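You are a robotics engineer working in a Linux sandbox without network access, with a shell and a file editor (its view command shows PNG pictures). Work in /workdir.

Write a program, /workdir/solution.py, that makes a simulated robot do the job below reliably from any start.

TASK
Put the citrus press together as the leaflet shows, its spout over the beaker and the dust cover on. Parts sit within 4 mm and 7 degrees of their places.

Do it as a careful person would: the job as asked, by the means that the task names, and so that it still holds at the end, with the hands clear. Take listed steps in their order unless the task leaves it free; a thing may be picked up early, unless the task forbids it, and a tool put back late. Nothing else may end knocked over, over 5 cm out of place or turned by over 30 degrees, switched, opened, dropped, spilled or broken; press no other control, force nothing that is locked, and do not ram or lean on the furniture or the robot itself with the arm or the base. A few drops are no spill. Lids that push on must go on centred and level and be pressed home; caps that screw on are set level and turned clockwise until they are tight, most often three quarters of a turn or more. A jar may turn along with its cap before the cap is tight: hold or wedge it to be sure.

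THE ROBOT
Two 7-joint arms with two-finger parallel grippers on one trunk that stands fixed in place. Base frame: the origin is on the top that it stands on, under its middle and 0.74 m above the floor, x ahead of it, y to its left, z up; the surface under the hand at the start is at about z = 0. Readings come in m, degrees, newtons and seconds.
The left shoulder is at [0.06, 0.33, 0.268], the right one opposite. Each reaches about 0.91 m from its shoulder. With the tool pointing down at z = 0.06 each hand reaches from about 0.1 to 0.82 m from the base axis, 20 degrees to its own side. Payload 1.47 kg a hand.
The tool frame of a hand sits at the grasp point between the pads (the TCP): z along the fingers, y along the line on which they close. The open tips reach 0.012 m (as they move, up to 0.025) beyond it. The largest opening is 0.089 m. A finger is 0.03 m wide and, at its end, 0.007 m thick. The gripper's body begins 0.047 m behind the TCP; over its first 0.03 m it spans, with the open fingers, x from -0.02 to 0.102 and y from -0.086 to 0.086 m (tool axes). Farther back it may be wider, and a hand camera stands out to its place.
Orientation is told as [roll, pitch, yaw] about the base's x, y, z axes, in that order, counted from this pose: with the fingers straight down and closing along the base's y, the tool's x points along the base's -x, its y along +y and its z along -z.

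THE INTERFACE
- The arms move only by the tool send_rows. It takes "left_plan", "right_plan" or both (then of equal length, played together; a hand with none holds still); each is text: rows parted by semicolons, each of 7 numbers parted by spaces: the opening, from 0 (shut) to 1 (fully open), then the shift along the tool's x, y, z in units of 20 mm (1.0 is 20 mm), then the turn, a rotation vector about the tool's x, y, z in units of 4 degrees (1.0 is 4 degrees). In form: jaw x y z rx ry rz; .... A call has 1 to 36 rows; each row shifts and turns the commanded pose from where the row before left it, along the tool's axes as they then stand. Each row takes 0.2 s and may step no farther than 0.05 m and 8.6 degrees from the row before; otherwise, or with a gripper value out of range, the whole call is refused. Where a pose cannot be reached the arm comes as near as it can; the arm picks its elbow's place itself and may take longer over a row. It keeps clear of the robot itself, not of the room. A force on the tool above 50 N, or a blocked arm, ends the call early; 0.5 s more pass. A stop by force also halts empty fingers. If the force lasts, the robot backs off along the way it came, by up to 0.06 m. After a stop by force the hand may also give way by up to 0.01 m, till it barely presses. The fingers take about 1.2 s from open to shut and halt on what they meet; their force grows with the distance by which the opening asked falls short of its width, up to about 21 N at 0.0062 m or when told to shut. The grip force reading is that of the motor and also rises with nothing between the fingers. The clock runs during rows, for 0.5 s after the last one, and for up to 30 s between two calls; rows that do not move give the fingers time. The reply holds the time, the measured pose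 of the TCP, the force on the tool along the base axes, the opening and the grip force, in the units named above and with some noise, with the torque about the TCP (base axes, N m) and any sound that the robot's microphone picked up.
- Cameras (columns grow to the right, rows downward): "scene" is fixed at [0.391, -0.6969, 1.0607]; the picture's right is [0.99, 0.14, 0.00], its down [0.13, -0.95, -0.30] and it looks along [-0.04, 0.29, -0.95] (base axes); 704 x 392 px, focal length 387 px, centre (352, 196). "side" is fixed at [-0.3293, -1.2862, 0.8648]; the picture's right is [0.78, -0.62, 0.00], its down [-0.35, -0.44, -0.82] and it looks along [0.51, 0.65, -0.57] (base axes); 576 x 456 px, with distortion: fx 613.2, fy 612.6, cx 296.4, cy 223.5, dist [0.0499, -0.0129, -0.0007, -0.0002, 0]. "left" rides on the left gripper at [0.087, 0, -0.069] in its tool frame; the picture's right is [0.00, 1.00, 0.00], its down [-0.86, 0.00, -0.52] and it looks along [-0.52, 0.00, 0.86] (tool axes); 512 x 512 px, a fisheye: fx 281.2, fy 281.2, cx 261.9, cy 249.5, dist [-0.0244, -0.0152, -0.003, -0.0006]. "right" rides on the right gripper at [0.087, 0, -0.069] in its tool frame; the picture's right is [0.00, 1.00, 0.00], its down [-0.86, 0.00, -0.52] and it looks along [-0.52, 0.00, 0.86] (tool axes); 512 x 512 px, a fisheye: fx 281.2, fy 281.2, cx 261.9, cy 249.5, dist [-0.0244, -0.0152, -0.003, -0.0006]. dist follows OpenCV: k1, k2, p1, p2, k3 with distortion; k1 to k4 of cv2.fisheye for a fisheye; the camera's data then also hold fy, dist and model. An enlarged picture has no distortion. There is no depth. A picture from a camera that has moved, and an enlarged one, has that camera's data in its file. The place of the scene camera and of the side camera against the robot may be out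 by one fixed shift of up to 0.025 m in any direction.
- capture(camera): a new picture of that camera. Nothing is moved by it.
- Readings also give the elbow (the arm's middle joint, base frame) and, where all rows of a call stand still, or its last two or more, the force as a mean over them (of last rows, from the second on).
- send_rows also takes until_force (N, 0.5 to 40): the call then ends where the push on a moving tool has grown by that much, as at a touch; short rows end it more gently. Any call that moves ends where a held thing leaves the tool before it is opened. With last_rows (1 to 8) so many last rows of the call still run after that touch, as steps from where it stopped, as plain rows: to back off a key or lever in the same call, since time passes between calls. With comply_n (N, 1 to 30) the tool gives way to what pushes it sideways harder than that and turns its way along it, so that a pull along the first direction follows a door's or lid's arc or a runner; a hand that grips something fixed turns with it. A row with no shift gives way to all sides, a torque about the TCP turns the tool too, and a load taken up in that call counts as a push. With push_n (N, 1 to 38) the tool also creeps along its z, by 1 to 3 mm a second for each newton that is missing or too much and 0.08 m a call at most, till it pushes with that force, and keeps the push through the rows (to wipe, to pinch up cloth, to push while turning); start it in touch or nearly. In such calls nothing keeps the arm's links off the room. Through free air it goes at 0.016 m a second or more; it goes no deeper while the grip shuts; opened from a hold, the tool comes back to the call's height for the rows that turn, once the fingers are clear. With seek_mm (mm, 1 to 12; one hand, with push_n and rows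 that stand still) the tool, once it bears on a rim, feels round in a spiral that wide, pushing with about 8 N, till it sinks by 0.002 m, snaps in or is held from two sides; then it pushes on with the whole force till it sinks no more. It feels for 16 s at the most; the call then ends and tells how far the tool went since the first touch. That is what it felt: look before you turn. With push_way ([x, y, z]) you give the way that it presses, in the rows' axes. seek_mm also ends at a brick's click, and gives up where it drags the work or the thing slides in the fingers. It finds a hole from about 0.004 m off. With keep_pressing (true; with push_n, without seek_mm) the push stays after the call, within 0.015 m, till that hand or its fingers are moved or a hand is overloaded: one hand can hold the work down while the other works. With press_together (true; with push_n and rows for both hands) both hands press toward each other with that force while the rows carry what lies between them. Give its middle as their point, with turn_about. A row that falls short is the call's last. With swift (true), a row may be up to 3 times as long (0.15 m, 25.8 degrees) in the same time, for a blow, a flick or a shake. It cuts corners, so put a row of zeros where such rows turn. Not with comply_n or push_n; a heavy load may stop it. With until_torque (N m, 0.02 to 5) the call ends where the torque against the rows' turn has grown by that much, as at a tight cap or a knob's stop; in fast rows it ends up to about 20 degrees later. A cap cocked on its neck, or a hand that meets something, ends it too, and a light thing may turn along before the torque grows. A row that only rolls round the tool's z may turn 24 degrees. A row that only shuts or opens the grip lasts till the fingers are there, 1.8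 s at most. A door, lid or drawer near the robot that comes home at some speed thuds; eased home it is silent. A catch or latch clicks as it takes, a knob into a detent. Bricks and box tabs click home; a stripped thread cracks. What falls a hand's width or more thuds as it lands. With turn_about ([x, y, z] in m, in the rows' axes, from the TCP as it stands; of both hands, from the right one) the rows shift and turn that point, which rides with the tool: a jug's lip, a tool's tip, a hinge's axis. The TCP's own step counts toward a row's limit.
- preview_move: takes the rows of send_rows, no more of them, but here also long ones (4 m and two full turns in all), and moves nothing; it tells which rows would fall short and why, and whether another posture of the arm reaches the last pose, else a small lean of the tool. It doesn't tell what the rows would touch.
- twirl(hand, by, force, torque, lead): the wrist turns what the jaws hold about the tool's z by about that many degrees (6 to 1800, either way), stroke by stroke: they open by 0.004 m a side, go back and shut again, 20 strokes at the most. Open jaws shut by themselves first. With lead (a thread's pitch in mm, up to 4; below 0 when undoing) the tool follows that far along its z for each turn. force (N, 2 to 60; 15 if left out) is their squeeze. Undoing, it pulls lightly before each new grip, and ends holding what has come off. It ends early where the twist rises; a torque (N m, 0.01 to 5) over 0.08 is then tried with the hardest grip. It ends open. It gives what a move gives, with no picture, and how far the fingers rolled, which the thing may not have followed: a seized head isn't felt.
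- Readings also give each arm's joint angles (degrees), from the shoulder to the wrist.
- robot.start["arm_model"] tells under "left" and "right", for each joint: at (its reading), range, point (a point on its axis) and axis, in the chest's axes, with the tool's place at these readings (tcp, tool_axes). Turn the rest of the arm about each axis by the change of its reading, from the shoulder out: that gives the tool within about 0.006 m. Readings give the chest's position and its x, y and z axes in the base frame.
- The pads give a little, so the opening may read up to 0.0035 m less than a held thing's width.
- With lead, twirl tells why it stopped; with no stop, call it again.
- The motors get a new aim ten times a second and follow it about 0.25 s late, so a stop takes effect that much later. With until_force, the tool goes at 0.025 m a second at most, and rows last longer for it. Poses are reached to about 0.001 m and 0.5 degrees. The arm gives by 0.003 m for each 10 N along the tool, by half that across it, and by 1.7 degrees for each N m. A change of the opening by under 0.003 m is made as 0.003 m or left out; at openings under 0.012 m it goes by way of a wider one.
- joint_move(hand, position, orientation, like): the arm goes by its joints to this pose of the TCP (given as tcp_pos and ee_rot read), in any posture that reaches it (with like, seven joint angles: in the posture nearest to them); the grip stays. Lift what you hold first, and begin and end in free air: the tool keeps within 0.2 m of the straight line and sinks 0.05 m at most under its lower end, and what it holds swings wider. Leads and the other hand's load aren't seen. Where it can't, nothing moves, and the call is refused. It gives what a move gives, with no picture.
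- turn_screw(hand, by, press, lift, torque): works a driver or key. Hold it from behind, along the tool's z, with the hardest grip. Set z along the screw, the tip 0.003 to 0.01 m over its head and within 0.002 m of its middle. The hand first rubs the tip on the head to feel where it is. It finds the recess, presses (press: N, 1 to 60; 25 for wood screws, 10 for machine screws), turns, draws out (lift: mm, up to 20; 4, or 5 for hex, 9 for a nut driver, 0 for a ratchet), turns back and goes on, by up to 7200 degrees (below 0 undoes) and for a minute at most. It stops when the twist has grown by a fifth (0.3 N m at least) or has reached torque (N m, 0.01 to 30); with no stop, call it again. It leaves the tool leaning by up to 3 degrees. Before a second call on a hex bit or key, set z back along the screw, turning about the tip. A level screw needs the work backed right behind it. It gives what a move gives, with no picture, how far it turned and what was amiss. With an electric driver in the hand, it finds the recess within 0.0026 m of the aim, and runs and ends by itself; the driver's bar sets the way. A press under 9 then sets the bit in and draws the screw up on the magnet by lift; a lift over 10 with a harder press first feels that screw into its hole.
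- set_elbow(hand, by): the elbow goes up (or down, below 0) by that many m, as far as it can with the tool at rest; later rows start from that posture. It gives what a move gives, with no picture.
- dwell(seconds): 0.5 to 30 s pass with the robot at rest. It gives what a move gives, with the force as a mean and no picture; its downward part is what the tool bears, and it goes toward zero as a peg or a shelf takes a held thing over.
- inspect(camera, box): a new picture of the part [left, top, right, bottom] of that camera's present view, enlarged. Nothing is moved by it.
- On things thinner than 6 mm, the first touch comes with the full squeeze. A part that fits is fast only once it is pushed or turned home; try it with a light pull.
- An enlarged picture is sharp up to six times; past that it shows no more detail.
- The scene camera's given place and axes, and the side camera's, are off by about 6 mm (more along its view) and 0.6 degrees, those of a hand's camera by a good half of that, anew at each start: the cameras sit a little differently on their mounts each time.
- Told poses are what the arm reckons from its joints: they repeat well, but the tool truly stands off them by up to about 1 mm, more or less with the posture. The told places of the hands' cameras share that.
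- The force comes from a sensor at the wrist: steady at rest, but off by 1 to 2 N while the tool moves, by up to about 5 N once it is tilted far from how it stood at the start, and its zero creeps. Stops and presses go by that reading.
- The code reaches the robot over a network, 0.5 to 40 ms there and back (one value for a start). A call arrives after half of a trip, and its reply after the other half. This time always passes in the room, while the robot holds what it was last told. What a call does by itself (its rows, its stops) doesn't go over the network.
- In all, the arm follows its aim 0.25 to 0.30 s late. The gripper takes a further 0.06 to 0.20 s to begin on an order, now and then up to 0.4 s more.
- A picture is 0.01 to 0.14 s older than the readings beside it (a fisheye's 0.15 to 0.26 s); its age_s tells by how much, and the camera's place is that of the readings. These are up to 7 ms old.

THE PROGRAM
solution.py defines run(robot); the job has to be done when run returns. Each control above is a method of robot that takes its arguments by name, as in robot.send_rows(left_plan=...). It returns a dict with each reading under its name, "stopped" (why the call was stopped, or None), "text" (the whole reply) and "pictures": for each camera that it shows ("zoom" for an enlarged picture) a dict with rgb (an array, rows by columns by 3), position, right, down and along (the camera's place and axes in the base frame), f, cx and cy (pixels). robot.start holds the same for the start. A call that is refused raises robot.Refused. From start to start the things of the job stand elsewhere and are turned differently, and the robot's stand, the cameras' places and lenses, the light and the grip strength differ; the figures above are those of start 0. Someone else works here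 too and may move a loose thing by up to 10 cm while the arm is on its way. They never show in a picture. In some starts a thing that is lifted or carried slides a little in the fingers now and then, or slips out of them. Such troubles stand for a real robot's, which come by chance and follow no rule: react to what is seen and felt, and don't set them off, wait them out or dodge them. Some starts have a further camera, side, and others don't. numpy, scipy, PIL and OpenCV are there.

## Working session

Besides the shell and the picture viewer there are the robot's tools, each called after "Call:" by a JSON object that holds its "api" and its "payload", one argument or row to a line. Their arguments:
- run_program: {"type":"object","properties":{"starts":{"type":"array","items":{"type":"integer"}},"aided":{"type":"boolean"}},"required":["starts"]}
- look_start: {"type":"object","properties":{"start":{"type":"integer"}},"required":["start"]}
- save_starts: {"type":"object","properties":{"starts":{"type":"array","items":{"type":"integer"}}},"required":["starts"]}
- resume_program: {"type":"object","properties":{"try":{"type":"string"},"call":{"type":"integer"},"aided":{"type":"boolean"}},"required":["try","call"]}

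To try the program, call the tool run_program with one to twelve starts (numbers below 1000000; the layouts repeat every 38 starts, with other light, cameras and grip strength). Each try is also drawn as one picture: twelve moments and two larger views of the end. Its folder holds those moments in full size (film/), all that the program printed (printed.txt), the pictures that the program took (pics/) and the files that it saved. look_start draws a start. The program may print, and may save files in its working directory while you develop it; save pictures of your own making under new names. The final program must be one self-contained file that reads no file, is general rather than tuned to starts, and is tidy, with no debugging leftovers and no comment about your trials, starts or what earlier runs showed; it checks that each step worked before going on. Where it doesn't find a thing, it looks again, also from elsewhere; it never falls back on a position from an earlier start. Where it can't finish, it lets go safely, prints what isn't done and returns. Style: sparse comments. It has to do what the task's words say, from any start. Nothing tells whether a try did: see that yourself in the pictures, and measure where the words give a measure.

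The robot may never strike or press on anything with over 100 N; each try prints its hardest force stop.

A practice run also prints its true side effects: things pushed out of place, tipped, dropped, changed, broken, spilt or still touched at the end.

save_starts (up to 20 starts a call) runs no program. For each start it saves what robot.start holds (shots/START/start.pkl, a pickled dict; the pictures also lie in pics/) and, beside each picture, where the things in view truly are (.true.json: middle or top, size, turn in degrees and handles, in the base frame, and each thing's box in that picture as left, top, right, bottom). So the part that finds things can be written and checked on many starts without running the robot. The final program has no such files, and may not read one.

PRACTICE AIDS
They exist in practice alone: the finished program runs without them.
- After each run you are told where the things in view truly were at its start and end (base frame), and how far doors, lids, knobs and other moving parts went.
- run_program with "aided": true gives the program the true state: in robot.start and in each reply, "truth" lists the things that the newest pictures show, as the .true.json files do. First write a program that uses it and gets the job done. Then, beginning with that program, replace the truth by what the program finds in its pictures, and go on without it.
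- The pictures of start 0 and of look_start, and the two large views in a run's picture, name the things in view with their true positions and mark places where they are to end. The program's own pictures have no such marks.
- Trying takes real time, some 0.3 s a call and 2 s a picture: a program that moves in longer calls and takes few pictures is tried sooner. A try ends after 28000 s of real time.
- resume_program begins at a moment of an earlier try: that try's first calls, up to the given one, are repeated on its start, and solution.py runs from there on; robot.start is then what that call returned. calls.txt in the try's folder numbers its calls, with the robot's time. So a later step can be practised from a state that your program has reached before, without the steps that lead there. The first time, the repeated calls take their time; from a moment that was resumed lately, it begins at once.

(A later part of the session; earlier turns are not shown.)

View /workdir/runs/036_start115/film.png

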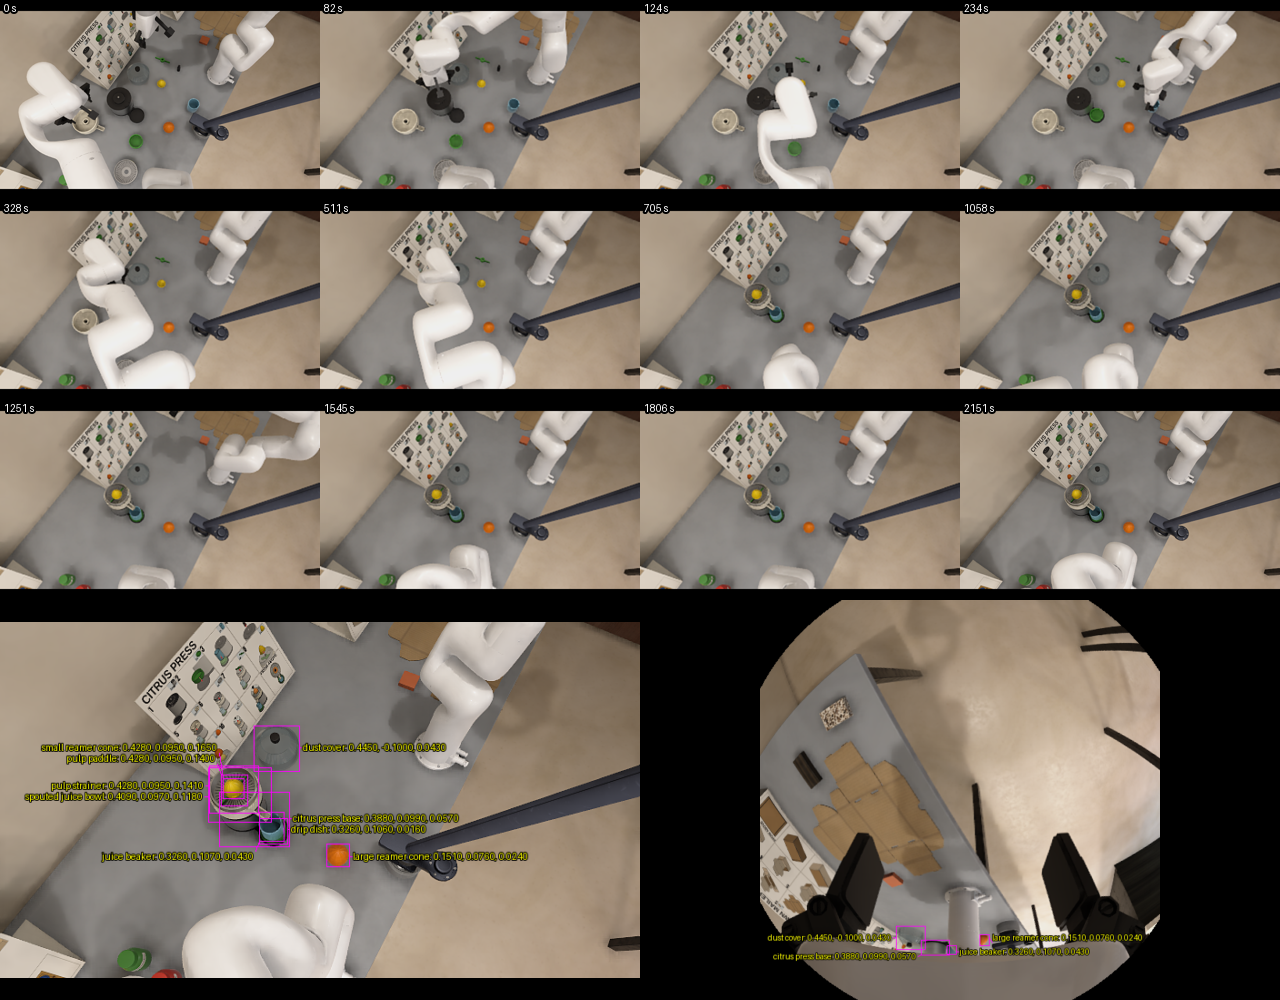

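```bash
cd /workdir && cat src/30_vision.py
```

```text
# ---------------------------------------------------------------- seeing

FAIR = 0.3
TABLE = np.array([[-0.04, -1.0], [0.72, 1.0]])
FLAT = np.array([20 * MM, 20 * MM, 0, 0, 0, 0.5])
STEADY = np.array([2 * MM, 2 * MM, 0, 0, 0, 0.002])
TURNING = np.array([0.2 * MM, 0.2 * MM, 0, 0, 0, 0.1])
FREE = np.array([4 * MM] * 3 + [0.1] * 3)
TUMBLING = np.array([8 * MM] * 3 + [0.25] * 3)
SLIDING = np.array([3 * MM, 0.5 * MM, 3 * MM, 0, 0, 0])
ROCKING = np.array([3 * MM, 0.5 * MM, 3 * MM, 0.01, 0.08, 0.02])
MOUNT_PLAY = np.array([4 * MM] * 3 + [0.008] * 3)
ARM_PLAY = np.array([0.15 * MM] * 3 + [0.0003] * 3)


def ramp(v, a, b):
    return np.clip((v - a) / (b - a), 0, 1)


# red and blue against green, brightness (all as logs against the table) and texture
COLOURS = {
    'dark': lambda r, b, l, t: ramp(l, -0.2, -0.7) * ramp(abs(r) + abs(b), 0.45, 0.3),
    'green': lambda r, b, l, t: ramp(r, -0.06, -0.18) * ramp(b, -0.06, -0.2),
    'blue': lambda r, b, l, t: ramp(r, -0.1, -0.22) * ramp(b, -0.03, 0.05),
    'yellow': lambda r, b, l, t: ramp(b, -0.3, -0.7) * ramp(r, -0.15, 0) * ramp(r, 0.42, 0.3),
    'orange': lambda r, b, l, t: ramp(b, -0.3, -0.6) * ramp(r, 0.28, 0.42),
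    'cream': lambda r, b, l, t: ramp(b, -0.02, -0.08) * ramp(b, -0.35, -0.25) * ramp(l, -0.4, 0) * ramp(r, -0.08, 0),
    'metal': lambda r, b, l, t: ramp(t, 0.25, 0.6) * ramp(abs(r) + abs(b), 0.25, 0.12) * ramp(l, -0.9, -0.5),
    'vivid': lambda r, b, l, t: np.maximum(ramp(np.hypot(r, b), 0.25, 0.45), ramp(l, -0.7, -0.95)),
}


def grid(lo, hi, step):
    x, y = np.meshgrid(np.arange(lo[0], hi[0] + 1e-9, step), np.arange(lo[1], hi[1] + 1e-9, step), indexing='ij')
    return np.stack([x, y, 0 * x], -1)


def on_table(P):
    return (P[..., :2] > TABLE[0]).all(-1) & (P[..., :2] < TABLE[1]).all(-1)


def spun(T, yaw, point=(0, 0, 0)):
    """T turned about the upright through one of its points."""
    A = frame(*apply(T, point))
    return A @ frame(yaw=yaw) @ inv(A) @ T


def nudged(T, x, axes=np.eye(4), point=(0, 0, 0)):
    """T shifted and turned about one of its points, along the given axes."""
    A = axes.copy()
    A[:3, 3] = apply(T, point)
    return A @ twist(x) @ inv(A) @ T


def tint(view):
    if 'tint' not in view.fields:
        L = np.log(cv2.GaussianBlur(view.rgb.astype(np.float32), (0, 0), 1.0) + 10)
        uv = grid((4, 4), (view.w, view.h), 12)[..., :2].reshape(-1, 2)
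        bare = view.inside(uv) & on_table(view.on_plane(uv, 0)) & (view.sample(view.unhidden(), uv) > 0)
        L -= np.median(view.sample(L, uv[bare] if bare.any() else uv), 0)
        gx, gy, noise = view.gradients()
        e = norm(np.hypot(gx, gy))
        texture = cv2.GaussianBlur(e / (e + 3 * noise), (0, 0), 3)
        view.fields['tint'] = L[..., 0] - L[..., 1], L[..., 2] - L[..., 1], L.mean(2), texture
    return view.fields['tint']


def colour_map(view, colour):
    if colour not in view.fields:
        view.fields[colour] = COLOURS[colour](*tint(view)).astype(np.float32)
    return view.fields[colour]


def in_sight(view, P, hiding=()):
    d = norm(P - view.eye)
    return view.inside(view.project(P)) & (depth_to([*view.hand, *hiding], view.eye, (P - view.eye) / d[:, None]) > d)


def colour_match(view, name, T, hiding=()):
    """How much of the part's outline is filled with its colour, less the share of that colour just outside."""
    shape, middle = PAINTED[name], apply(T, PAINTED[name].middle)
    r = 1.5 * shape.radius * view.scale(middle)
    uv = (view.project(middle) + grid((-r, -r), (r, r), r / 20)[..., :2])
    rays = view.rays(uv.reshape(-1, 2))
    own = depth_to([(shape, T)], view.eye, rays).reshape(uv.shape[:2])
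    other = depth_to([*view.hand, *hiding], view.eye, rays).reshape(uv.shape[:2])
    body = np.isfinite(own).astype(np.uint8)
    inner = (own < other) & view.inside(uv)
    outer = (cv2.dilate(body, np.ones((7, 7))) > cv2.dilate(body, np.ones((3, 3)))) & np.isinf(other) & view.inside(uv)
    if inner.sum() < 0.3 * body.sum() + 1:
        return 0.0
    value = view.sample(colour_map(view, PARTS[name].colour), uv)
    return max(0.0, value[inner].mean() - 0.7 * value[outer].sum() / (outer.sum() + 1))


def best_shift(views, shape, T, shifts, step, hiding):
    """The score and the pose for that one of the shifts where the shape's edges lie best along those seen."""
    score = np.zeros(len(shifts))
    for view in views:
        P, D = view.visible_edges(shape, T, hiding)
        skip = len(P) // (40000 // len(shifts) + 40) + 1
        n = view.normals(T, P[::skip], D[::skip])[1]
        want = np.column_stack([n[:, 0] ** 2 - n[:, 1] ** 2, 2 * n[:, 0] * n[:, 1]])
        field = view.grain(0.6 * step * view.scale(apply(T, shape.middle)))
        seen = view.sample(field, view.project(apply(T, P[::skip]) + shifts[:, None]))
        score += skip * ((seen * want).sum(2) - 0.04).sum(1)
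    return score.max(), frame(*shifts[score.argmax()]) @ T


def best_first(found):
    return sorted(found, key=lambda f: -f[0])


def search(views, shape, T, radius, step, yaws=(0,), hiding=()):
    """For each turn, the best shift over the table: (score, pose)."""
    shifts = grid((-radius, -radius), (radius, radius), step).reshape(-1, 3)
    pivot = shape.middle * (tilt_of(T) > 10)
    return best_first(best_shift(views, shape, spun(T, yaw, pivot), shifts, step, hiding) for yaw in yaws)


def adjust(sightings, sigma, reaches):
    """The parameters (about 0, by sigma) that lay the shapes' edges on those seen, and the share found of each.

    A sighting is (view, shape, what hides it, the indices of its parameters, their map to its pose)."""
    sigma = np.array(sigma, float)
    x = np.zeros(len(sigma))
    for reach in reaches:
        H, g, support = np.eye(len(x)), -x, []
        for view, shape, hiding, index, pose in sightings:
            T = pose((x * sigma)[index])
            P, D = view.visible_edges(shape, T, hiding)
            scale = view.scale(apply(T, shape.middle))
            uv, n = view.normals(T, P, D)
            pixels = max(reach * scale, 1.6)
            offset, strength = view.match(uv, n, pixels)
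            J = np.zeros((len(P), len(x)))
            for i in np.array(index)[sigma[index] > 0]:
                moved = pose((x * sigma + 1e-5 * (np.arange(len(x)) == i))[index])
                J[:, i] = ((view.project(apply(moved, P)) - uv) * n).sum(1) * sigma[i] / 1e-5
            w = strength / (1 + (offset / (0.4 * pixels)) ** 2) / (1 + (0.5 * MM * scale) ** 2)
            H, g = H + J.T @ (J * w[:, None]), g + J.T @ (w * offset)
            found = np.sqrt(strength) * (abs(offset) < 0.7 + 0.35 * MM * scale)
            support.append(found.sum() / (len(P) + 8 - 0.6 * (view.glare(uv) & (found == 0)).sum()))
        x += np.linalg.solve(H, g)
    return x * sigma, np.array(support)


def fit(views, shape, T, hiding=(), sigma=FLAT, reach=3 * MM, axes=None, point=(0, 0, 0)):
    """The pose near T that the edges show, and their share that supports it in each view."""
    if axes is None:
        axes = T if tilt_of(T) < 10 else np.eye(4)
    x, support = adjust([(v, shape, hiding, list(range(6)), lambda x: nudged(T, x, axes, point)) for v in views],
                        sigma, np.geomspace(reach, 0.7 * MM, 6))
    return nudged(T, x, axes, point), support


def refind(view, shape, T, hiding, radius, yaws=(0,), sigma=FLAT):
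    """The best supported pose within the radius of T, and that support."""
    starts = [T] + [U for _, U in search([view], shape, T, radius, max(radius / 7, MM), yaws, hiding)[:2]]
    U, support = max((fit([view], shape, U, hiding, sigma, 2.5 * MM) for U in starts), key=lambda f: f[1][0])
    return U, support[0]


def fit_turn(view, name, T, hiding=()):
    """T turned about its axis to where the part's spout or blades show, and their support; 1 for other parts."""
    if name not in KEYS or tilt_of(T) > 20:
        return T, 1.0
    key, hull = KEYS[name]
    fits = (fit([view], key, T @ frame(yaw=a), [*hiding, (hull, T)], TURNING, 2 * MM, T) for a in range(-12, 13, 2))
    U, support = max(fits, key=lambda f: f[1][0])
    return U, support[0]


def fit_held(view, name, hand, hold, usual):
    """The pose of a held part and its support. The part is sought lower, then tilted, while that is less than usual."""
    pinch, best = apply(inv(hold), (0, 0, 0.018)), (None, -1)
    for tilt, slide in itertools.product((None, 0, -0.12, 0.12, -0.25, 0.25), (0, 3, 6, 9, 12, -3, 16)):
        T = nudged(hand @ hold, (0, 0, slide * MM, 0, tilt or 0, 0), hand, pinch)
        sigma = SLIDING if tilt is None else ROCKING
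        for _ in range(1 + (name in KEYS)):
            T, support = fit([view], SHAPES[name], T, (), sigma, 2.5 * MM, hand, pinch)
            T, key = fit_turn(view, name, T)
        score = (support[0] - 0.03 * (tilt is not None)) * (key > FAIR)
        if score > best[1]:
            best = T, score
        if best[1] >= 0.87 * usual:
            break
    return best


def fit_in_depth(view, shape, T):
    """The pose as one picture shows it by itself, the height left free."""
    return max((fit([view], shape, lifted(T, z * MM), (), FLAT + (0, 0, 8 * MM, 0, 0, 0), 4 * MM) for z in (0, -7, 7)),
               key=lambda f: f[1][0])


def align(sightings, bodies):
    """Rough corrections to the mounts that make the (view, name, pose) sightings of each body agree."""
    def residuals(x):
        mounts, places = x[:12].reshape(2, 6), dict(zip(bodies, x[12:].reshape(-1, 2)))
        errors = [(mounts / MOUNT_PLAY).ravel()]
        for view, name, T in sightings:
            shape, rest = bodies[name]
            p = apply(T, shape.middle)
            moved = view.pose @ twist(mounts[SIDES.index(view.side)]) @ inv(view.pose)
            e, ray = apply(moved, p) - apply(rest, shape.middle) - (*places[name], 0), p - view.eye
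            errors.append((e - (1 - shape.radius / norm(ray)) * ray * (e @ ray) / (ray @ ray)) / MM)
        return np.concatenate(errors)

    x = least_squares(residuals, np.zeros(12 + 2 * len(bodies)), loss='soft_l1', x_scale=MM).x
    return x[:12].reshape(2, 6), x[12:].reshape(-1, 2)


def calibrate(sightings, bodies, views):
    """Mend the views' mounts by (view, name, pose) sightings of still bodies; gives their poses and the support."""
    mounts, places = align(sightings, bodies)
    poses = {name: frame(*place) @ bodies[name][1] for name, place in zip(bodies, places)}
    blocks = [*SIDES, *bodies, *views]
    sigma = np.concatenate([MOUNT_PLAY] * len(SIDES) + [FLAT] * len(bodies) + [ARM_PLAY] * len(views))

    def sighting(view, name):
        def pose(x):
            return view.pose @ inv(view.pose @ twist(x[:6] + x[12:])) @ nudged(poses[name], x[6:12])
        index = [6 * blocks.index(b) + i for b in (view.side, name, view) for i in range(6)]
        return view, bodies[name][0], (), index, pose

    for reach in (4 * MM, 2.5 * MM, 0):
        for view in views:
            view.set_mount(view.mount @ twist(mounts[SIDES.index(view.side)]))
        if reach:
            x, support = adjust([sighting(v, n) for v, n, _ in sightings], sigma, np.geomspace(reach, 0.7 * MM, 7))
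            mounts = x = x.reshape(-1, 6)
            poses = {name: nudged(T, x[blocks.index(name)]) for name, T in poses.items()}
    return poses, support


def seeds(view, name, height, count):
    """Places on the table where the part's colour gathers."""
    part, step = PARTS[name], 4 * MM
    G = grid(*TABLE, step) + (0, 0, height)
    uv = view.project(G)
    value = view.sample(colour_map(view, part.colour) * view.unhidden(), uv) * view.inside(uv)
    size = part.blob * MM / step
    value = cv2.GaussianBlur(value, (0, 0), 0.5 * size) - 0.8 * cv2.GaussianBlur(value, (0, 0), 1.3 * size)
    peaks = (value >= cv2.dilate(value, np.ones((int(size) * 2 + 1,) * 2))) & (value > 0.06)
    return G[peaks][np.argsort(-value[peaks])][:count] * (1, 1, 0)


def showing(views, point, hiding):
    return [v for v in views if in_sight(v, point + 0.01 * np.vstack([np.eye(3), -np.eye(3)]), hiding).sum() > 3]


def quality(views, name, T, support, hiding):
    """The edges' support and the colour's match as one figure; near and clear views count most."""
    P = apply(T, SHAPES[name].points)
    weight = [v.scale(P.mean(0)) ** 4 * (1.02 - v.glare(v.project(P)).mean()) ** 2 for v in views]
    return np.average(support * np.sqrt([colour_match(v, name, T, hiding) for v in views]), weights=weight)


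def judge(views, name, T, radius, hiding=()):
    """The quality and the pose of the best match for the part standing near T."""
    shape, yaws, middle = SHAPES[name], PARTS[name].yaws, apply(T, PAINTED[name].middle)
    views = showing(views, middle, hiding)
    if not views:
        return 0.0, T
    step = max(radius / 7, 1.2 / max(v.scale(middle) for v in views))
    T = search(views, shape, T, radius, step, yaws, hiding)[0][1]
    if max(colour_match(v, name, T, hiding) for v in views) < 0.08:
        return 0.0, T
    if len(yaws) > 1:
        T = search(views, shape, T, 2 * step, 0.7 * step, range(-8, 9, 2), hiding)[0][1]
    T, support = fit(views, shape, T, hiding, reach=max(1.5 * step, 3 * MM))
    return quality(views, name, T, support, hiding), T


def detect(view, name, hiding):
    """Every likely pose of the part standing on the table, by one picture: (quality, pose, view)."""
    middle = PAINTED[name].middle
    found = [(*judge([view], name, frame(*(p - middle * (1, 1, 0))), PARTS[name].slack * MM, hiding), view)
             for p in seeds(view, name, middle[2], 2 if PARTS[name].blob > 40 else 5)]
    return [f for f in found if f[0] > 0.12]


def clusters(name, found):
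    """Sightings grouped by place, the weightiest group first and each with its best sighting first."""
    groups = []
    for f in best_first(found):
        for group in groups:
            if norm(apply(f[1] - group[0][1], PAINTED[name].middle)) < 0.02:
                group.append(f)
                break
        else:
            groups.append([f])
    return sorted(groups, key=lambda g: -sum(f[0] ** 2 * 0.7 ** i for i, f in enumerate(g)))


def colour_spots(views, name, lo, hi, known):
    """(value, point) where the views agree on the part's colour at some height, known parts of that colour aside."""
    part, step, heights = PARTS[name], 4 * MM, np.arange(0.008, 0.24, 0.01)
    G, size = grid(lo, hi, step), part.blob * MM / step
    alike = [(PAINTED[n], T) for n, T in known.items() if PARTS[n].colour == part.colour]
    masks = [v.unhidden() * (1 - cv2.dilate(covered(v, alike), np.ones((5, 5)))) for v in views]
    layers = []
    for z in heights:
        marks, looks = 0.0, 0.7
        for view, mask in zip(views, masks):
            uv = view.project(G + (0, 0, z))
            seen = view.inside(uv) * view.sample(mask, uv)
            marks, looks = marks + seen * view.sample(colour_map(view, part.colour), uv), looks + seen
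        near, far = (cv2.GaussianBlur(marks / looks, (0, 0), k * size) for k in (0.5, 1.3))
        layers.append((near - 0.8 * far) * (1 - z))
    value, level = np.max(layers, 0), np.argmax(layers, 0)
    peaks = (value >= cv2.dilate(value, np.ones((int(size) * 2 + 1,) * 2))) & (value > 0.04)
    return best_first(zip(value[peaks], G[peaks] + np.outer(heights[level[peaks]], (0, 0, 1))))


def attitudes(name):
    """Orientations of the part, with its axis pointing every way."""
    for tilt in (0, 11, 22, 34, 48, 62, 76, 90, 103, 116, 132, 150, 165, 180)[:8 if name == 'paddle' else None]:
        for azimuth in np.linspace(0, 360, max(1, round(26 * math.sin(math.radians(tilt)))), endpoint=False):
            for spin in range(0, 180, 20) if name == 'paddle' else (0,):
                yield frame(yaw=azimuth) @ turn('y', tilt) @ frame(yaw=spin)


def find_fallen(views, name, point, hiding):
    """The quality and the pose of the best match for the part lying anyhow about the point."""
    shape, part, pivot = SHAPES[name], PARTS[name], PAINTED[name].middle * (0, 0, 1)
    step = max(part.slack / 5, 3) * MM
    shifts = step * np.array(list(itertools.product(range(-3, 4), repeat=3)), float)
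    tried, found = [], []
    for R in attitudes(name):
        T = frame(*(point - apply(R, pivot))) @ R
        low = apply(T, shape.points)[:, 2].min()
        T, low = lifted(T, max(-low, 0)), max(low, 0)
        tried.append(best_shift(views, shape, T, shifts[shifts[:, 2] > -low - step], step, hiding))
    starts = [T for _, T in best_first(tried)[:10]] + [tried[0][1]]
    for T in starts:
        T = best_shift(views, shape, T, shifts / 2.5, step / 2.5, hiding)[1]
        T = fit(views, shape, T, hiding, TUMBLING, 2 * step, np.eye(4), pivot)[0]
        if len(part.yaws) > 1:
            T = best_first(best_shift(views, shape, T @ frame(yaw=a), np.zeros((1, 3)), 2 * MM, hiding)
                           for a in range(0, part.yaws.stop, 4))[0][1]
        T, support = fit(views, shape, T, hiding, TUMBLING, 3 * MM, np.eye(4), pivot)
        q = quality(views, name, T, support, hiding) * (apply(T, shape.points)[:, 2].min() > -4 * MM)
        found.append((q * sum(len(v.visible_edges(shape, T, hiding)[0]) for v in views) ** 0.5, q, T))
    return best_first(found)[0][1:]


def bare_in(view, P, bodies):
    """Which points the view shows with neither the gripper nor the bodies there or close by."""
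    uv, free = view.project(P), view.unhidden() * (1 - cv2.dilate(covered(view, bodies), np.ones((7, 7))))
    return view.inside(uv) & (view.sample(free, uv) > 0)


def find_easels(views, bodies):
    """Where the leaflets stand: the middle of each one's foot, its y pointing to the back."""
    step = 4 * MM
    G = grid((0.3, -1.2), (0.7, 1.2), step)
    rise, looks = np.zeros(G.shape[:2]), np.zeros(G.shape[:2])
    for view in views:
        paper, table = (view.sample(tint(view)[2], view.project(G + d)) for d in ((0.003, 0, 0.006), (-0.009, 0, 0)))
        weight = bare_in(view, G, bodies) * view.scale(G) ** 4
        rise, looks = rise + weight * ramp(paper - table, 0.05, 0.2), looks + weight
    foot = np.where(looks > 0, rise / (looks + 1e-9), 0.3)
    j, lines, easels = np.arange(105), [], []
    for yaw in range(-12, 13):
        kernel = np.zeros((31, len(j)))
        kernel[15 - np.round((j - 52) * math.tan(math.radians(yaw))).astype(int), j] = 1 / len(j)
        lines.append(cv2.filter2D(foot, -1, kernel, borderType=cv2.BORDER_CONSTANT))
    lines = np.array(lines)
    while lines.max() > 0.55:
        k, i, j = np.unravel_index(lines.argmax(), lines.shape)
        lines[:, :, max(0, j - 100):j + 100] = 0
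        T = frame(*G[i, j], k - 12 - 90) @ turn('x', -30)
        easels.append(fit(views, LEAFLET, T, bodies, reach=15 * MM)[0] @ turn('x', 30))
    return easels


def find_clutter(views, bodies):
    """Spots where something that is none of the given bodies stands up from the table."""
    G = (grid(*TABLE, 0.01) + (0, 0, 0.05)).reshape(-1, 3)
    looks, marks = np.zeros(len(G)), np.zeros(len(G))
    for view in views:
        seen = bare_in(view, G, bodies) & (norm(G - view.eye) < 1.7 * (view.eye[2] - 0.05))
        vivid = cv2.dilate(colour_map(view, 'vivid'), np.ones((5, 5)))
        looks, marks = looks + seen, marks + seen * (view.sample(vivid, view.project(G)) > 0.5)
    return G[(marks >= 2) & (marks > 0.6 * looks), :2]
```

```bash
cd /workdir && cat src/10_geom.py
```

```text
"""Puts the citrus press together in the leaflet's order.

The hand cameras find the parts by laying models of them on the edges in the pictures. Each part is gripped, brought
over its seat, lowered by feel and then looked at; what has slipped or been moved is sought again."""

import collections
import itertools
import math

import cv2
import numpy as np
from scipy.optimize import least_squares
from scipy.spatial.transform import Rotation

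MM = 0.001
SIDES = ('left', 'right')


# ---------------------------------------------------------------- poses

def frame(x=0.0, y=0.0, z=0.0, yaw=0.0):
    c, s = math.cos(math.radians(yaw)), math.sin(math.radians(yaw))
    return np.array([[c, -s, 0, x], [s, c, 0, y], [0, 0, 1, z], [0, 0, 0, 1.0]])


def twist(v):
    """Pose from a shift (m) and a rotation vector (rad)."""
    T = np.eye(4)
    T[:3, :3] = cv2.Rodrigues(np.array(v[3:], float))[0]
    T[:3, 3] = v[:3]
    return T


def turn(axis, degrees):
    return twist([0, 0, 0, *(np.radians(degrees) * np.eye(3)['xyz'.index(axis)])])


def lifted(T, dz):
    return frame(z=dz) @ T


def inv(T):
    U = np.eye(4)
    U[:3, :3] = T[:3, :3].T
    U[:3, 3] = -T[:3, :3].T @ T[:3, 3]
    return U


def apply(T, P):
    return np.asarray(P) @ T[:3, :3].T + T[:3, 3]


def norm(v):
    return np.linalg.norm(v, axis=-1)


def wrap(a, period=360.0):
    return (a + period / 2) % period - period / 2


def yaw_of(T):
    return math.degrees(math.atan2(T[1, 0] - T[0, 1], T[0, 0] + T[1, 1]))


def tilt_of(T):
    return math.degrees(math.acos(np.clip(T[2, 2], -1, 1)))


def stands(T):
    return abs(T[2, 3]) < MM and tilt_of(T) < 1


def upright(T, z=0.0):
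    return frame(*T[:2, 3], z, yaw_of(T))


def gap(A, B):
    """Distance (m) and angle (degrees) between two poses."""
    c = (np.trace(A[:3, :3].T @ B[:3, :3]) - 1) / 2
    return norm(A[:3, 3] - B[:3, 3]), math.degrees(math.acos(np.clip(c, -1, 1)))


# ---------------------------------------------------------------- shapes

class Shape:
    """Turned profiles (x, y, [(r, z), ...]) and tapered blocks (x, y, z0, z1, hx0, hy0, hx1, hy1), in mm.

    Blocks listed as marks are drawn but hide nothing."""

    def __init__(self, turned=(), blocks=(), marks=(), step=2.5):
        self.segments, self.planes, self.rings, lines = [], [], [], []
        for x, y, profile in turned:
            p = np.array(profile, float) * MM
            d = np.diff(p, axis=0)
            n = np.column_stack([d[:, 1], -d[:, 0]]) / norm(d)[:, None]
            closed = np.allclose(p[0], p[-1])
            for i in range(len(d)):
                self.segments.append([x * MM, y * MM, *p[i], *p[i + 1], *n[i]])
                if p[i, 0] > 0 and (i or closed):
                    self.rings.append([x * MM, y * MM, *p[i], *n[i - 1], *n[i]])
        for k, (x, y, z0, z1, *half) in enumerate([*blocks, *marks]):
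            half = (half * 2)[:4]
            signs = np.array([[1, 1], [-1, 1], [-1, -1], [1, -1]])
            lo = np.column_stack([signs * half[:2] + (x, y), [z0] * 4]) * MM
            hi = np.column_stack([signs * half[2:] + (x, y), [z1] * 4]) * MM
            lines += [(c[i - 1], c[i]) for c in (lo, hi) for i in range(4)] + list(zip(lo, hi))
            if k < len(blocks):
                n = np.cross(np.roll(lo, -1, 0) - lo, hi - lo)
                n = np.vstack([n / norm(n)[:, None], [0, 0, -1], [0, 0, 1]])
                self.planes.append(np.column_stack([n, (n * np.vstack([lo, lo[:1], hi[:1]])).sum(1)]))
        self.segments = np.array(self.segments).reshape(-1, 8)
        self.planes = np.array(self.planes).reshape(-1, 6, 4)
        self.step = step * MM
        P, D, outline = [np.zeros((0, 3))], [np.zeros((0, 3))], [np.zeros((0, 2, 3))]
        for a, b in lines:
            if norm(b - a) > 2.5 * MM:
                p, d = self.along(a, b)
                P, D, outline = P + [p], D + [d], outline + [np.zeros((len(p), 2, 3))]
        for x, y, r, z, *n in self.rings:
            a = np.linspace(0, 2 * np.pi, int(np.clip(2 * np.pi * r / self.step, 16, 96)), endpoint=False)
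            c, s, o = np.cos(a), np.sin(a), np.ones(len(a))
            P.append(np.column_stack([x + r * c, y + r * s, z * o]))
            D.append(np.column_stack([-s, c, 0 * o]))
            smooth = n[0] * n[2] + n[1] * n[3] > 0.85
            outline.append(smooth * np.stack([np.column_stack([u * c, u * s, v * o]) for u, v in (n[:2], n[2:])], 1))
        self.points, self.tangents, self.faces = np.vstack(P), np.vstack(D), np.vstack(outline)
        lo, hi = self.points.min(0), self.points.max(0)
        self.middle = (lo + hi) / 2
        self.radius = norm(self.points - self.middle).max()

    def along(self, a, b):
        n = int(np.clip(round(norm(b - a) / self.step), 2, 30))
        return a + np.outer((np.arange(n) + 0.5) / n, b - a), np.tile((b - a) / norm(b - a), (n, 1))

    def edges(self, eye):
        """Points and directions of the creases and of the outline as seen from eye."""
        facing = (self.faces * (eye - self.points)[:, None]).sum(2)
        keep = facing[:, 0] * facing[:, 1] <= 0
        P, D = [self.points[keep]], [self.tangents[keep]]
        for x, y, r0, z0, r1, z1, nr, nz in self.segments:
            if abs(nr) < 0.05 or nr < 0 or abs(z1 - z0) < 2.5 * MM:
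                continue
            c = (r0 - nz / nr * (eye[2] - z0)) / max(math.hypot(eye[0] - x, eye[1] - y), 1e-6)
            if abs(c) < 1:
                for side in (-1, 1):
                    a = math.atan2(eye[1] - y, eye[0] - x) + side * math.acos(c)
                    ends = [np.array([x + r * math.cos(a), y + r * math.sin(a), z]) for r, z in ((r0, z0), (r1, z1))]
                    p, d = self.along(*ends)
                    P, D = P + [p], D + [d]
        return np.vstack(P), np.vstack(D)

    def cast(self, eye, rays):
        """Distance from eye along each unit ray to the first surface."""
        best = np.full(len(rays), np.inf)
        to = self.middle - eye
        near = np.flatnonzero(to @ to - (rays @ to) ** 2 < self.radius ** 2)
        d = rays[near]
        dx, dy, dz = d.T[:, :, None]
        hits = [np.full((len(d), 1), np.inf)]
        with np.errstate(all='ignore'):
            if len(self.segments):
                x, y, r0, z0, r1, z1 = self.segments.T[:6]
                ox, oy, flat = eye[0] - x, eye[1] - y, z0 == z1
                t = (z0 - eye[2]) / dz
                r = np.hypot(ox + t * dx, oy + t * dy)
                hits.append(np.where(flat & ((r - r0) * (r - r1) <= 0), t, np.inf))
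                k = (r1 - r0) / (z1 - z0)
                e = r0 + k * (eye[2] - z0)
                a, b = dx * dx + dy * dy - (k * dz) ** 2, ox * dx + oy * dy - e * k * dz
                root = np.sqrt(b * b - a * (ox * ox + oy * oy - e * e))
                for t in ((-b - root) / a, (-b + root) / a):
                    z = eye[2] + t * dz
                    hits.append(np.where(~flat & ((z - z0) * (z - z1) <= 0), t, np.inf))
            if len(self.planes):
                slope = np.einsum('ni,bfi->nbf', d, self.planes[..., :3]) + 1e-12
                t = (self.planes[..., 3] - self.planes[..., :3] @ eye) / slope
                enter, leave = np.where(slope < 0, t, -np.inf).max(2), np.where(slope > 0, t, np.inf).min(2)
                hits.append(np.where(enter < leave, enter, np.inf))
        t = np.hstack(hits)
        best[near] = np.where(t > 0, t, np.inf).min(1)
        return best


def depth_to(bodies, eye, rays):
    """Distance along rays (base frame) to the nearest of the (shape, pose) bodies."""
    best = np.full(len(rays), np.inf)
    for shape, T in bodies:
        best = np.minimum(best, shape.cast(apply(inv(T), eye), rays @ T[:3, :3]))
    return best


class Group:
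    """Bodies that are treated as one shape."""

    def __init__(self, bodies):
        self.bodies = bodies
        self.points = np.vstack([apply(T, shape.points) for shape, T in bodies])
        self.middle, self.radius = np.array([0, 0, self.points[:, 2].max()]), bodies[0][0].radius

    def edges(self, eye):
        edges = [(*shape.edges(apply(inv(T), eye)), T) for shape, T in self.bodies]
        return np.vstack([apply(T, P) for P, _, T in edges]), np.vstack([D @ T[:3, :3].T for _, D, T in edges])

    def cast(self, eye, rays):
        return depth_to(self.bodies, eye, rays)


def covered(view, bodies):
    """A mask of the pixels that the bodies take up."""
    uv = np.mgrid[2:view.w:4, 2:view.h:4].T
    hit = np.isfinite(depth_to(bodies, view.eye, view.rays(uv.reshape(-1, 2)))).reshape(uv.shape[:2])
    return cv2.resize(hit.astype(np.uint8), (view.w, view.h))


# ---------------------------------------------------------------- pictures

class View:
    def __init__(self, picture, mount=np.eye(4), hand=(), side=None):
        self.hand, self.side = list(hand), side
        self.rgb = np.ascontiguousarray(picture['rgb'])
        self.h, self.w = self.rgb.shape[:2]
        self.told = np.eye(4)
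        self.told[:3] = np.column_stack([picture[k] for k in ('right', 'down', 'along', 'position')])
        u, _, vt = np.linalg.svd(self.told[:3, :3])
        self.told[:3, :3] = u @ vt
        self.f = np.array([picture['f'], picture.get('fy', picture['f'])])
        self.centre = np.array([picture['cx'], picture['cy']]) - 0.5
        self.fisheye = picture.get('model') == 'fisheye'
        self.k = list(picture['dist']) if picture.get('dist') is not None else [0.0] * 4
        self.fields = {}
        self.set_mount(mount)

    def set_mount(self, mount):
        self.mount, self.pose = mount, self.told @ mount
        self.eye = self.pose[:3, 3]

    def project(self, P):
        q = (np.asarray(P) - self.eye) @ self.pose[:3, :3]
        r = np.hypot(q[..., 0], q[..., 1]) + 1e-12
        if self.fisheye:
            a = np.minimum(np.arctan2(r, q[..., 2]), 1.45)
            s = a * (1 + sum(k * a ** (2 * i + 2) for i, k in enumerate(self.k)))
        else:
            a = np.minimum(r / np.maximum(q[..., 2], 1e-6), 1.5 if self.k[0] else 50)
            s = a * (1 + self.k[0] * a ** 2 + self.k[1] * a ** 4)
        return q[..., :2] * (s / r)[..., None] * self.f + self.centre

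    def rays(self, uv):
        q = (np.asarray(uv, float) - self.centre) / self.f
        s = norm(q) + 1e-12
        a, terms = s.copy(), self.k[:4 if self.fisheye else 2]
        for _ in range(8):
            a = s / np.maximum(1 + sum(k * a ** (2 * i + 2) for i, k in enumerate(terms)), 0.7)
        a = a if self.fisheye else np.arctan(a)
        d = np.concatenate([q * (np.sin(a) / s)[..., None], np.cos(a)[..., None]], -1)
        return d @ self.pose[:3, :3].T

    def on_plane(self, uv, z):
        d = self.rays(uv)
        return self.eye + d * ((z - self.eye[2]) / np.minimum(d[..., 2], -0.02))[..., None]

    def inside(self, uv, margin=3):
        ok = (uv.min(-1) >= margin) & (uv[..., 0] < self.w - 1 - margin) & (uv[..., 1] < self.h - 1 - margin)
        return ok & (norm(uv - self.centre) < 0.54 * self.w - margin) if self.fisheye else ok

    def scale(self, P):
        """Pixels a metre at P."""
        return self.f[0] / norm(np.asarray(P) - self.eye)

    def unhidden(self):
        """A mask of the pixels that the gripper leaves free."""
        if 'free' not in self.fields:
            self.fields['free'] = 1 - cv2.dilate(covered(self, self.hand), np.ones((9, 9)))
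        return self.fields['free']

    def glare(self, uv):
        """Which of the points lie where the picture is burnt out."""
        if 'white' not in self.fields:
            self.fields['white'] = cv2.erode((self.rgb.min(2) > 243).astype(np.uint8), np.ones((3, 3)))
        return self.sample(self.fields['white'], uv) > 0

    def gradients(self):
        if 'g' not in self.fields:
            g = cv2.GaussianBlur(np.log(self.rgb.astype(np.float32) + 25), (0, 0), 0.9)
            gx, gy = (cv2.Sobel(g, cv2.CV_32F, *d, scale=0.125) for d in ((1, 0), (0, 1)))
            self.fields['g'] = gx, gy, float(np.median(np.sqrt((gx * gx + gy * gy).sum(2))[::3, ::3])) + 0.002
        return self.fields['g']

    def grain(self, blur):
        """Edge direction as a doubled angle, its length saturating with contrast."""
        key = round(2 * math.log2(max(blur, 0.7)))
        if key not in self.fields:
            gx, gy, noise = self.gradients()
            xx, yy, xy = (gx * gx).sum(2), (gy * gy).sum(2), (gx * gy).sum(2)
            field = np.dstack([xx - yy, 2 * xy]) / (xx + yy + (4 * noise) ** 2)[..., None]
            self.fields[key] = cv2.GaussianBlur(field, (0, 0), 2 ** (key / 2))
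        return self.fields[key]

    def sample(self, image, uv):
        flat = uv.reshape(-1, 2).astype(np.float32)
        n = len(flat)
        grid = np.resize(flat, (max(1, -(-n // 1024)), 1024, 2)) if n else np.zeros((1, 1, 2), np.float32)
        out = cv2.remap(image, grid, None, cv2.INTER_LINEAR)
        return out.reshape(-1, *image.shape[2:])[:n].reshape(*uv.shape[:-1], *image.shape[2:])

    def visible_edges(self, shape, T, hiding=()):
        """The shape's edge points and directions (own frame) that this view can see."""
        P, D = shape.edges(apply(inv(T), self.eye))
        W = apply(T, P)
        keep = self.inside(self.project(W)) & (W[:, 2] > -2 * MM)
        P, D, W = P[keep], D[keep], W[keep]
        dist = norm(W - self.eye)
        keep = depth_to([(shape, T), *self.hand, *hiding], self.eye, (W - self.eye) / dist[:, None]) > dist - 0.4 * MM
        return P[keep], D[keep]

    def normals(self, T, P, D):
        uv = self.project(apply(T, P))
        t = self.project(apply(T, P + 0.2 * MM * D)) - uv
        return uv, np.column_stack([-t[:, 1], t[:, 0]]) / (norm(t)[:, None] + 1e-9)

    def match(self, uv, n, reach):
        """For each point the likeliest edge along its normal: offset in pixels and weight."""
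        gx, gy, noise = self.gradients()
        s = np.arange(-math.ceil(reach) - 1, math.ceil(reach) + 2)
        at = uv[:, None] + s[None, :, None] * n[:, None]
        x, y, nx, ny = self.sample(gx, at), self.sample(gy, at), n[:, :1, None], n[:, 1:, None]
        e, cross = norm(x * nx + y * ny), norm(y * nx - x * ny)
        a, m, b = e[:, :-2], e[:, 1:-1], e[:, 2:]
        offset = s[1:-1] + np.clip(0.5 * (a - b) / np.minimum(a - 2 * m + b, -1e-9), -0.5, 0.5)
        good = (m >= a) & (m > b) & (m > 2 * noise) & (cross[:, 1:-1] < 0.5 * m) & (abs(offset) < reach)
        strength = good * m / (m + 6 * noise)
        pick = np.arange(len(uv)), (strength * np.exp(-2 * (offset / reach) ** 2)).argmax(1)
        return offset[pick], strength[pick]
```

```bash
cd /workdir && cat src/20_parts.py
```

```text
# ---------------------------------------------------------------- the kit (mm)

def solid(*profile):
    return 0, 0, [(0, 0), *profile]


SPOUT = [(0, -80.5, 3, 6, 9.9, 19.5), (8.4, -80.5, 6, 16.5, 1.5, 19.5), (-8.4, -80.5, 6, 16.5, 1.5, 19.5)]
TRAY = 0, -102, [(0, 0), (40, 0), (40, 12), (37, 12), (35.8, 10), (35.8, 6), (0, 6)]
BOSS = [(30, 95), (30, 101), (28, 103), (0, 103)]
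DRIVE = [(0, 0, 103, 111.5, 4, 4), (0, 0, 111.5, 113, 4, 4, 2.5, 2.5)]
SHAPES = {
    'base': Shape([solid((62, 0), (62, 10), (61, 10), (61, 91), (61.1, 91), (61.1, 95), *BOSS), TRAY],
                  [*DRIVE, (14.1, -55.4, 95, 102, 3, 3), (-14.1, -55.4, 95, 102, 3, 3)]),
    'dish': Shape([solid((35, 0), (35, 19), (31, 19), (31, 4), (0, 4))]),
    'beaker': Shape([solid((28, 0), (28.6, 64.5), (27.1, 66), (25.4, 66), (25, 4), (0, 4))]),
    'spindle': Shape([solid((9, 0), (9, 30), (8, 31), (0, 31))],
                     [(0, 0, 31, 51.5, 5, 5), (0, 0, 51.5, 53, 5, 5, 3.5, 3.5)], step=1.5),
    'bowl': Shape([(0, 0, [(10, 9), (62, 9), (62, 45), (58, 45), (58, 13), (14.5, 13), (14.5, 31), (10, 31), (10, 9)])],
                  SPOUT),
    'strainer': Shape([(0, 0, [(10.3, 0), (56, 0), (56, 28.5), (54.7, 30), (52, 30), (52, 4), (10.3, 4), (10.3, 0)])]),
    'paddle': Shape([solid((13, 0), (13, 12), (0, 12))], [(0, 0, 0.5, 11.4, 46, 2)], [(0, 0, 12, 12, 5.4, 5.4)], 1.8),
    'small cone': Shape([solid((24, 0), (24, 3), (20, 3), (20, 13), (17.6, 20), (11.5, 30), (2, 38), (0, 38))]),
    'large cone': Shape([solid((28.5, 0), (28.5, 13), (24.4, 24), (16.5, 36), (1, 48), (0, 48))]),
    'cover': Shape([solid((61.5, 0), (61.5, 42), (43, 65), (11, 65), (11, 70), (12.8, 70), (12.8, 85), (11.8, 86),
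                          (0, 86))]),
}
PAINTED = {**SHAPES, 'cover': Shape([(0, 0, [(0, 70), (12.8, 70), (12.8, 86), (0, 86)])]),
           'base': Shape([solid((61, 0), (61, 95), (0, 95))])}
# what shows a part's turn, and the body that may hide it
KEYS = {'bowl': (Shape(blocks=SPOUT, step=1.5), Shape([solid((62, 0), (62, 45), (0, 45))])),
        'paddle': (Shape(blocks=[(0, 0, 0.5, 11.4, 46, 2)], step=1.5), Shape([solid((13, 0), (13, 12), (0, 12))]))}
FEATURES = {'tray': Shape([TRAY]), 'drive': Shape([(0, 0, BOSS)], DRIVE, step=1.2)}
LEAFLET = Shape(blocks=[(0, 0, 0, 297, 210, 1)], step=10)

# colour, the radius of its patch, how far the patch's middle may lie off, turns to try
Part = collections.namedtuple('Part', 'colour blob slack yaws')
PARTS = {
    'base': Part('dark', 60, 35, range(0, 360, 12)),
    'dish': Part('green', 35, 14, [0]),
    'beaker': Part('blue', 32, 14, [0]),
    'spindle': Part('dark', 10, 12, range(0, 90, 15)),
    'bowl': Part('cream', 60, 30, range(0, 360, 12)),
    'strainer': Part('metal', 50, 30, [0]),
    'paddle': Part('green', 14, 12, range(0, 180, 10)),
    'small cone': Part('yellow', 22, 10, [0]),
    'large cone': Part('orange', 28, 10, [0]),
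    'cover': Part('dark', 14, 10, [0]),
}

# In the leaflet's order: y and z of the seat on the base, the height where the part first meets it, how far short
# of it a touch still means that it is in, the part's symmetry, and what shows where the seat is.
Seat = collections.namedtuple('Seat', 'y z entry home period anchor')
SEATS = {
    'dish': Seat(-102, 6, 12, 2.8, 15, 'tray'),
    'beaker': Seat(-102, 10, 25, 8, 15, 'dish'),
    'spindle': Seat(0, 103, 113, 3.5, 90, 'drive'),
    'bowl': Seat(0, 95, 147, 1.8, 360, 'spindle'),
    'strainer': Seat(0, 126, 156, 3, 15, 'spindle'),
    'paddle': Seat(0, 134, 156, 4, 180, 'spindle'),
    'small cone': Seat(0, 146, 156, 3, 15, 'spindle'),
    'large cone': Seat(0, 149, 178, 3, 15, 'small cone'),
    'cover': Seat(0, 140, 160, 4, 15, 'bowl'),
}

# the pinch's distance from the axis, its width, the lowest place for the fingertips, the hand's turns, and how much
# wider the fingers come down
Pinch = collections.namedtuple('Pinch', 'y width floor yaws spread', defaults=[16])
ANY_WAY = range(0, 360, 15)
PINCHES = {
    'dish': [Pinch(31.1, 7.9, 8, ANY_WAY), Pinch(-31.1, 7.9, 8, ANY_WAY), Pinch(0, 70, 8, ANY_WAY)],
    'beaker': [Pinch(0, 57, 42, ANY_WAY)],
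    'spindle': [Pinch(0, 10, 33.5, range(0, 360, 90))],
    'bowl': [Pinch(0, 29, 16, range(30, 151, 15))],
    'strainer': [Pinch(52.9, 6.2, 16.5, ANY_WAY), Pinch(-52.9, 6.2, 16.5, ANY_WAY)],
    'paddle': [Pinch(0, 26, 2, (0, 15, 30, 150, 165, 180, 195, 210, 330, 345))],
    'small cone': [Pinch(0, 40, 4.5, ANY_WAY)],
    'large cone': [Pinch(0, 57, 2, ANY_WAY)],
    'cover': [Pinch(0, 25.6, 69, ANY_WAY)],
}
# good enough only for moving a part to another spot
SPARE_PINCHES = {
    'spindle': [Pinch(0, 18, 2, ANY_WAY)],
    'bowl': [Pinch(0, 29, 16, ANY_WAY)],
    'paddle': [Pinch(0, 26, 2, (45, 58, 122, 135, 225, 238, 302, 315), 62)],
}
# For a part that has fallen over: the height and width of its waist, and how far it may be tipped when it is let go.
Waist = collections.namedtuple('Waist', 'z width tip')
WAISTS = {
    'dish': Waist(8, 70, 73),
    'beaker': Waist(48, 57, 10),
    'spindle': Waist(20, 18, 5),
    'small cone': Waist(1.5, 48, 35),
    'large cone': Waist(7, 57, 35),
    'cover': Waist(78, 25.6, 15),
}

# upright posts (x, y, radius, top) that cover the parts that one post fits badly
POSTS = {
    'base': [(0, 0, 62, 103), (0, 0, 7, 113), (0, -102, 40, 12)],
    'bowl': [(0, 0, 62, 45), (0, -72, 12, 17), (0, -91, 13, 17)],
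    'paddle': [(0, 0, 13, 12)] + [(x, 0, 6, 12) for x in (-41, -30, -19, 19, 30, 41)],
    'cover': [(0, 0, 62, 52), (0, 0, 52, 65), (0, 0, 13, 86)],
}


def seat_of(name):
    return frame(0, SEATS[name].y * MM, SEATS[name].z * MM)


# ---------------------------------------------------------------- the gripper

def tip_reach(width):
    """How far the fingertips stand beyond the tool point."""
    return math.sqrt(0.055 ** 2 - (width / 2 - 0.0085) ** 2) - 0.03


def knuckle(width):
    return [np.interp(width, [0, 0.036, 0.062, 0.089], v) for v in ([49, 64, 73, 84], [-38, -45, -53, -63])]


def gripper_shape(width):
    h, tip, (ky, kz) = width / 2 / MM, tip_reach(width) / MM, knuckle(width)
    blocks = [(0, 0, -200, -47, 34, 50, 22, 50)]
    for s in (-1, 1):
        blocks += [(0, s * (h + 3.5), tip - 9, tip + 1, 16, 4.5), (0, s * (h + 6), tip - 40, tip - 9, 16, 7),
                   (0, s * (h + 7), -50, tip - 34, 20, 24, 19, 12), (0, s * (ky - 18), kz - 10, kz + 14, 16, 22)]
    return Shape(blocks=blocks, step=100)


FINGERS, LINKS, PALM = slice(0, 18), slice(18, None), slice(24, None)


def gripper_balls(width):
    """Spheres (x, y, z, radius) that cover the hand."""
    h, tip, (ky, kz) = width / 2 / MM, tip_reach(width) / MM, knuckle(width)
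    balls = [(x, s * (h + r), tip - z, r) for s in (-1, 1) for x in (-11, 0, 11) for r, z in ((4, 4), (6, 15), (7, 30))]
    balls += [(0, s * (h + 7 + f * (ky - h - 17)), tip - 40 + f * (kz - tip + 40), 17)
              for s in (-1, 1) for f in (0, 0.5, 1)]
    balls += [(0, y, z, r) for y in (-27, 0, 27) for z, r in ((-69, 26), (-95, 30), (-120, 33))]
    balls += [(0, 0, z, 50) for z in (-160, -200, -240, -280)]
    balls += [(87, 0, -75, 21), (60, 0, -97, 13), (-45, 0, -88, 22), (-45, 0, -108, 22)]
    return np.array(balls) * MM
```

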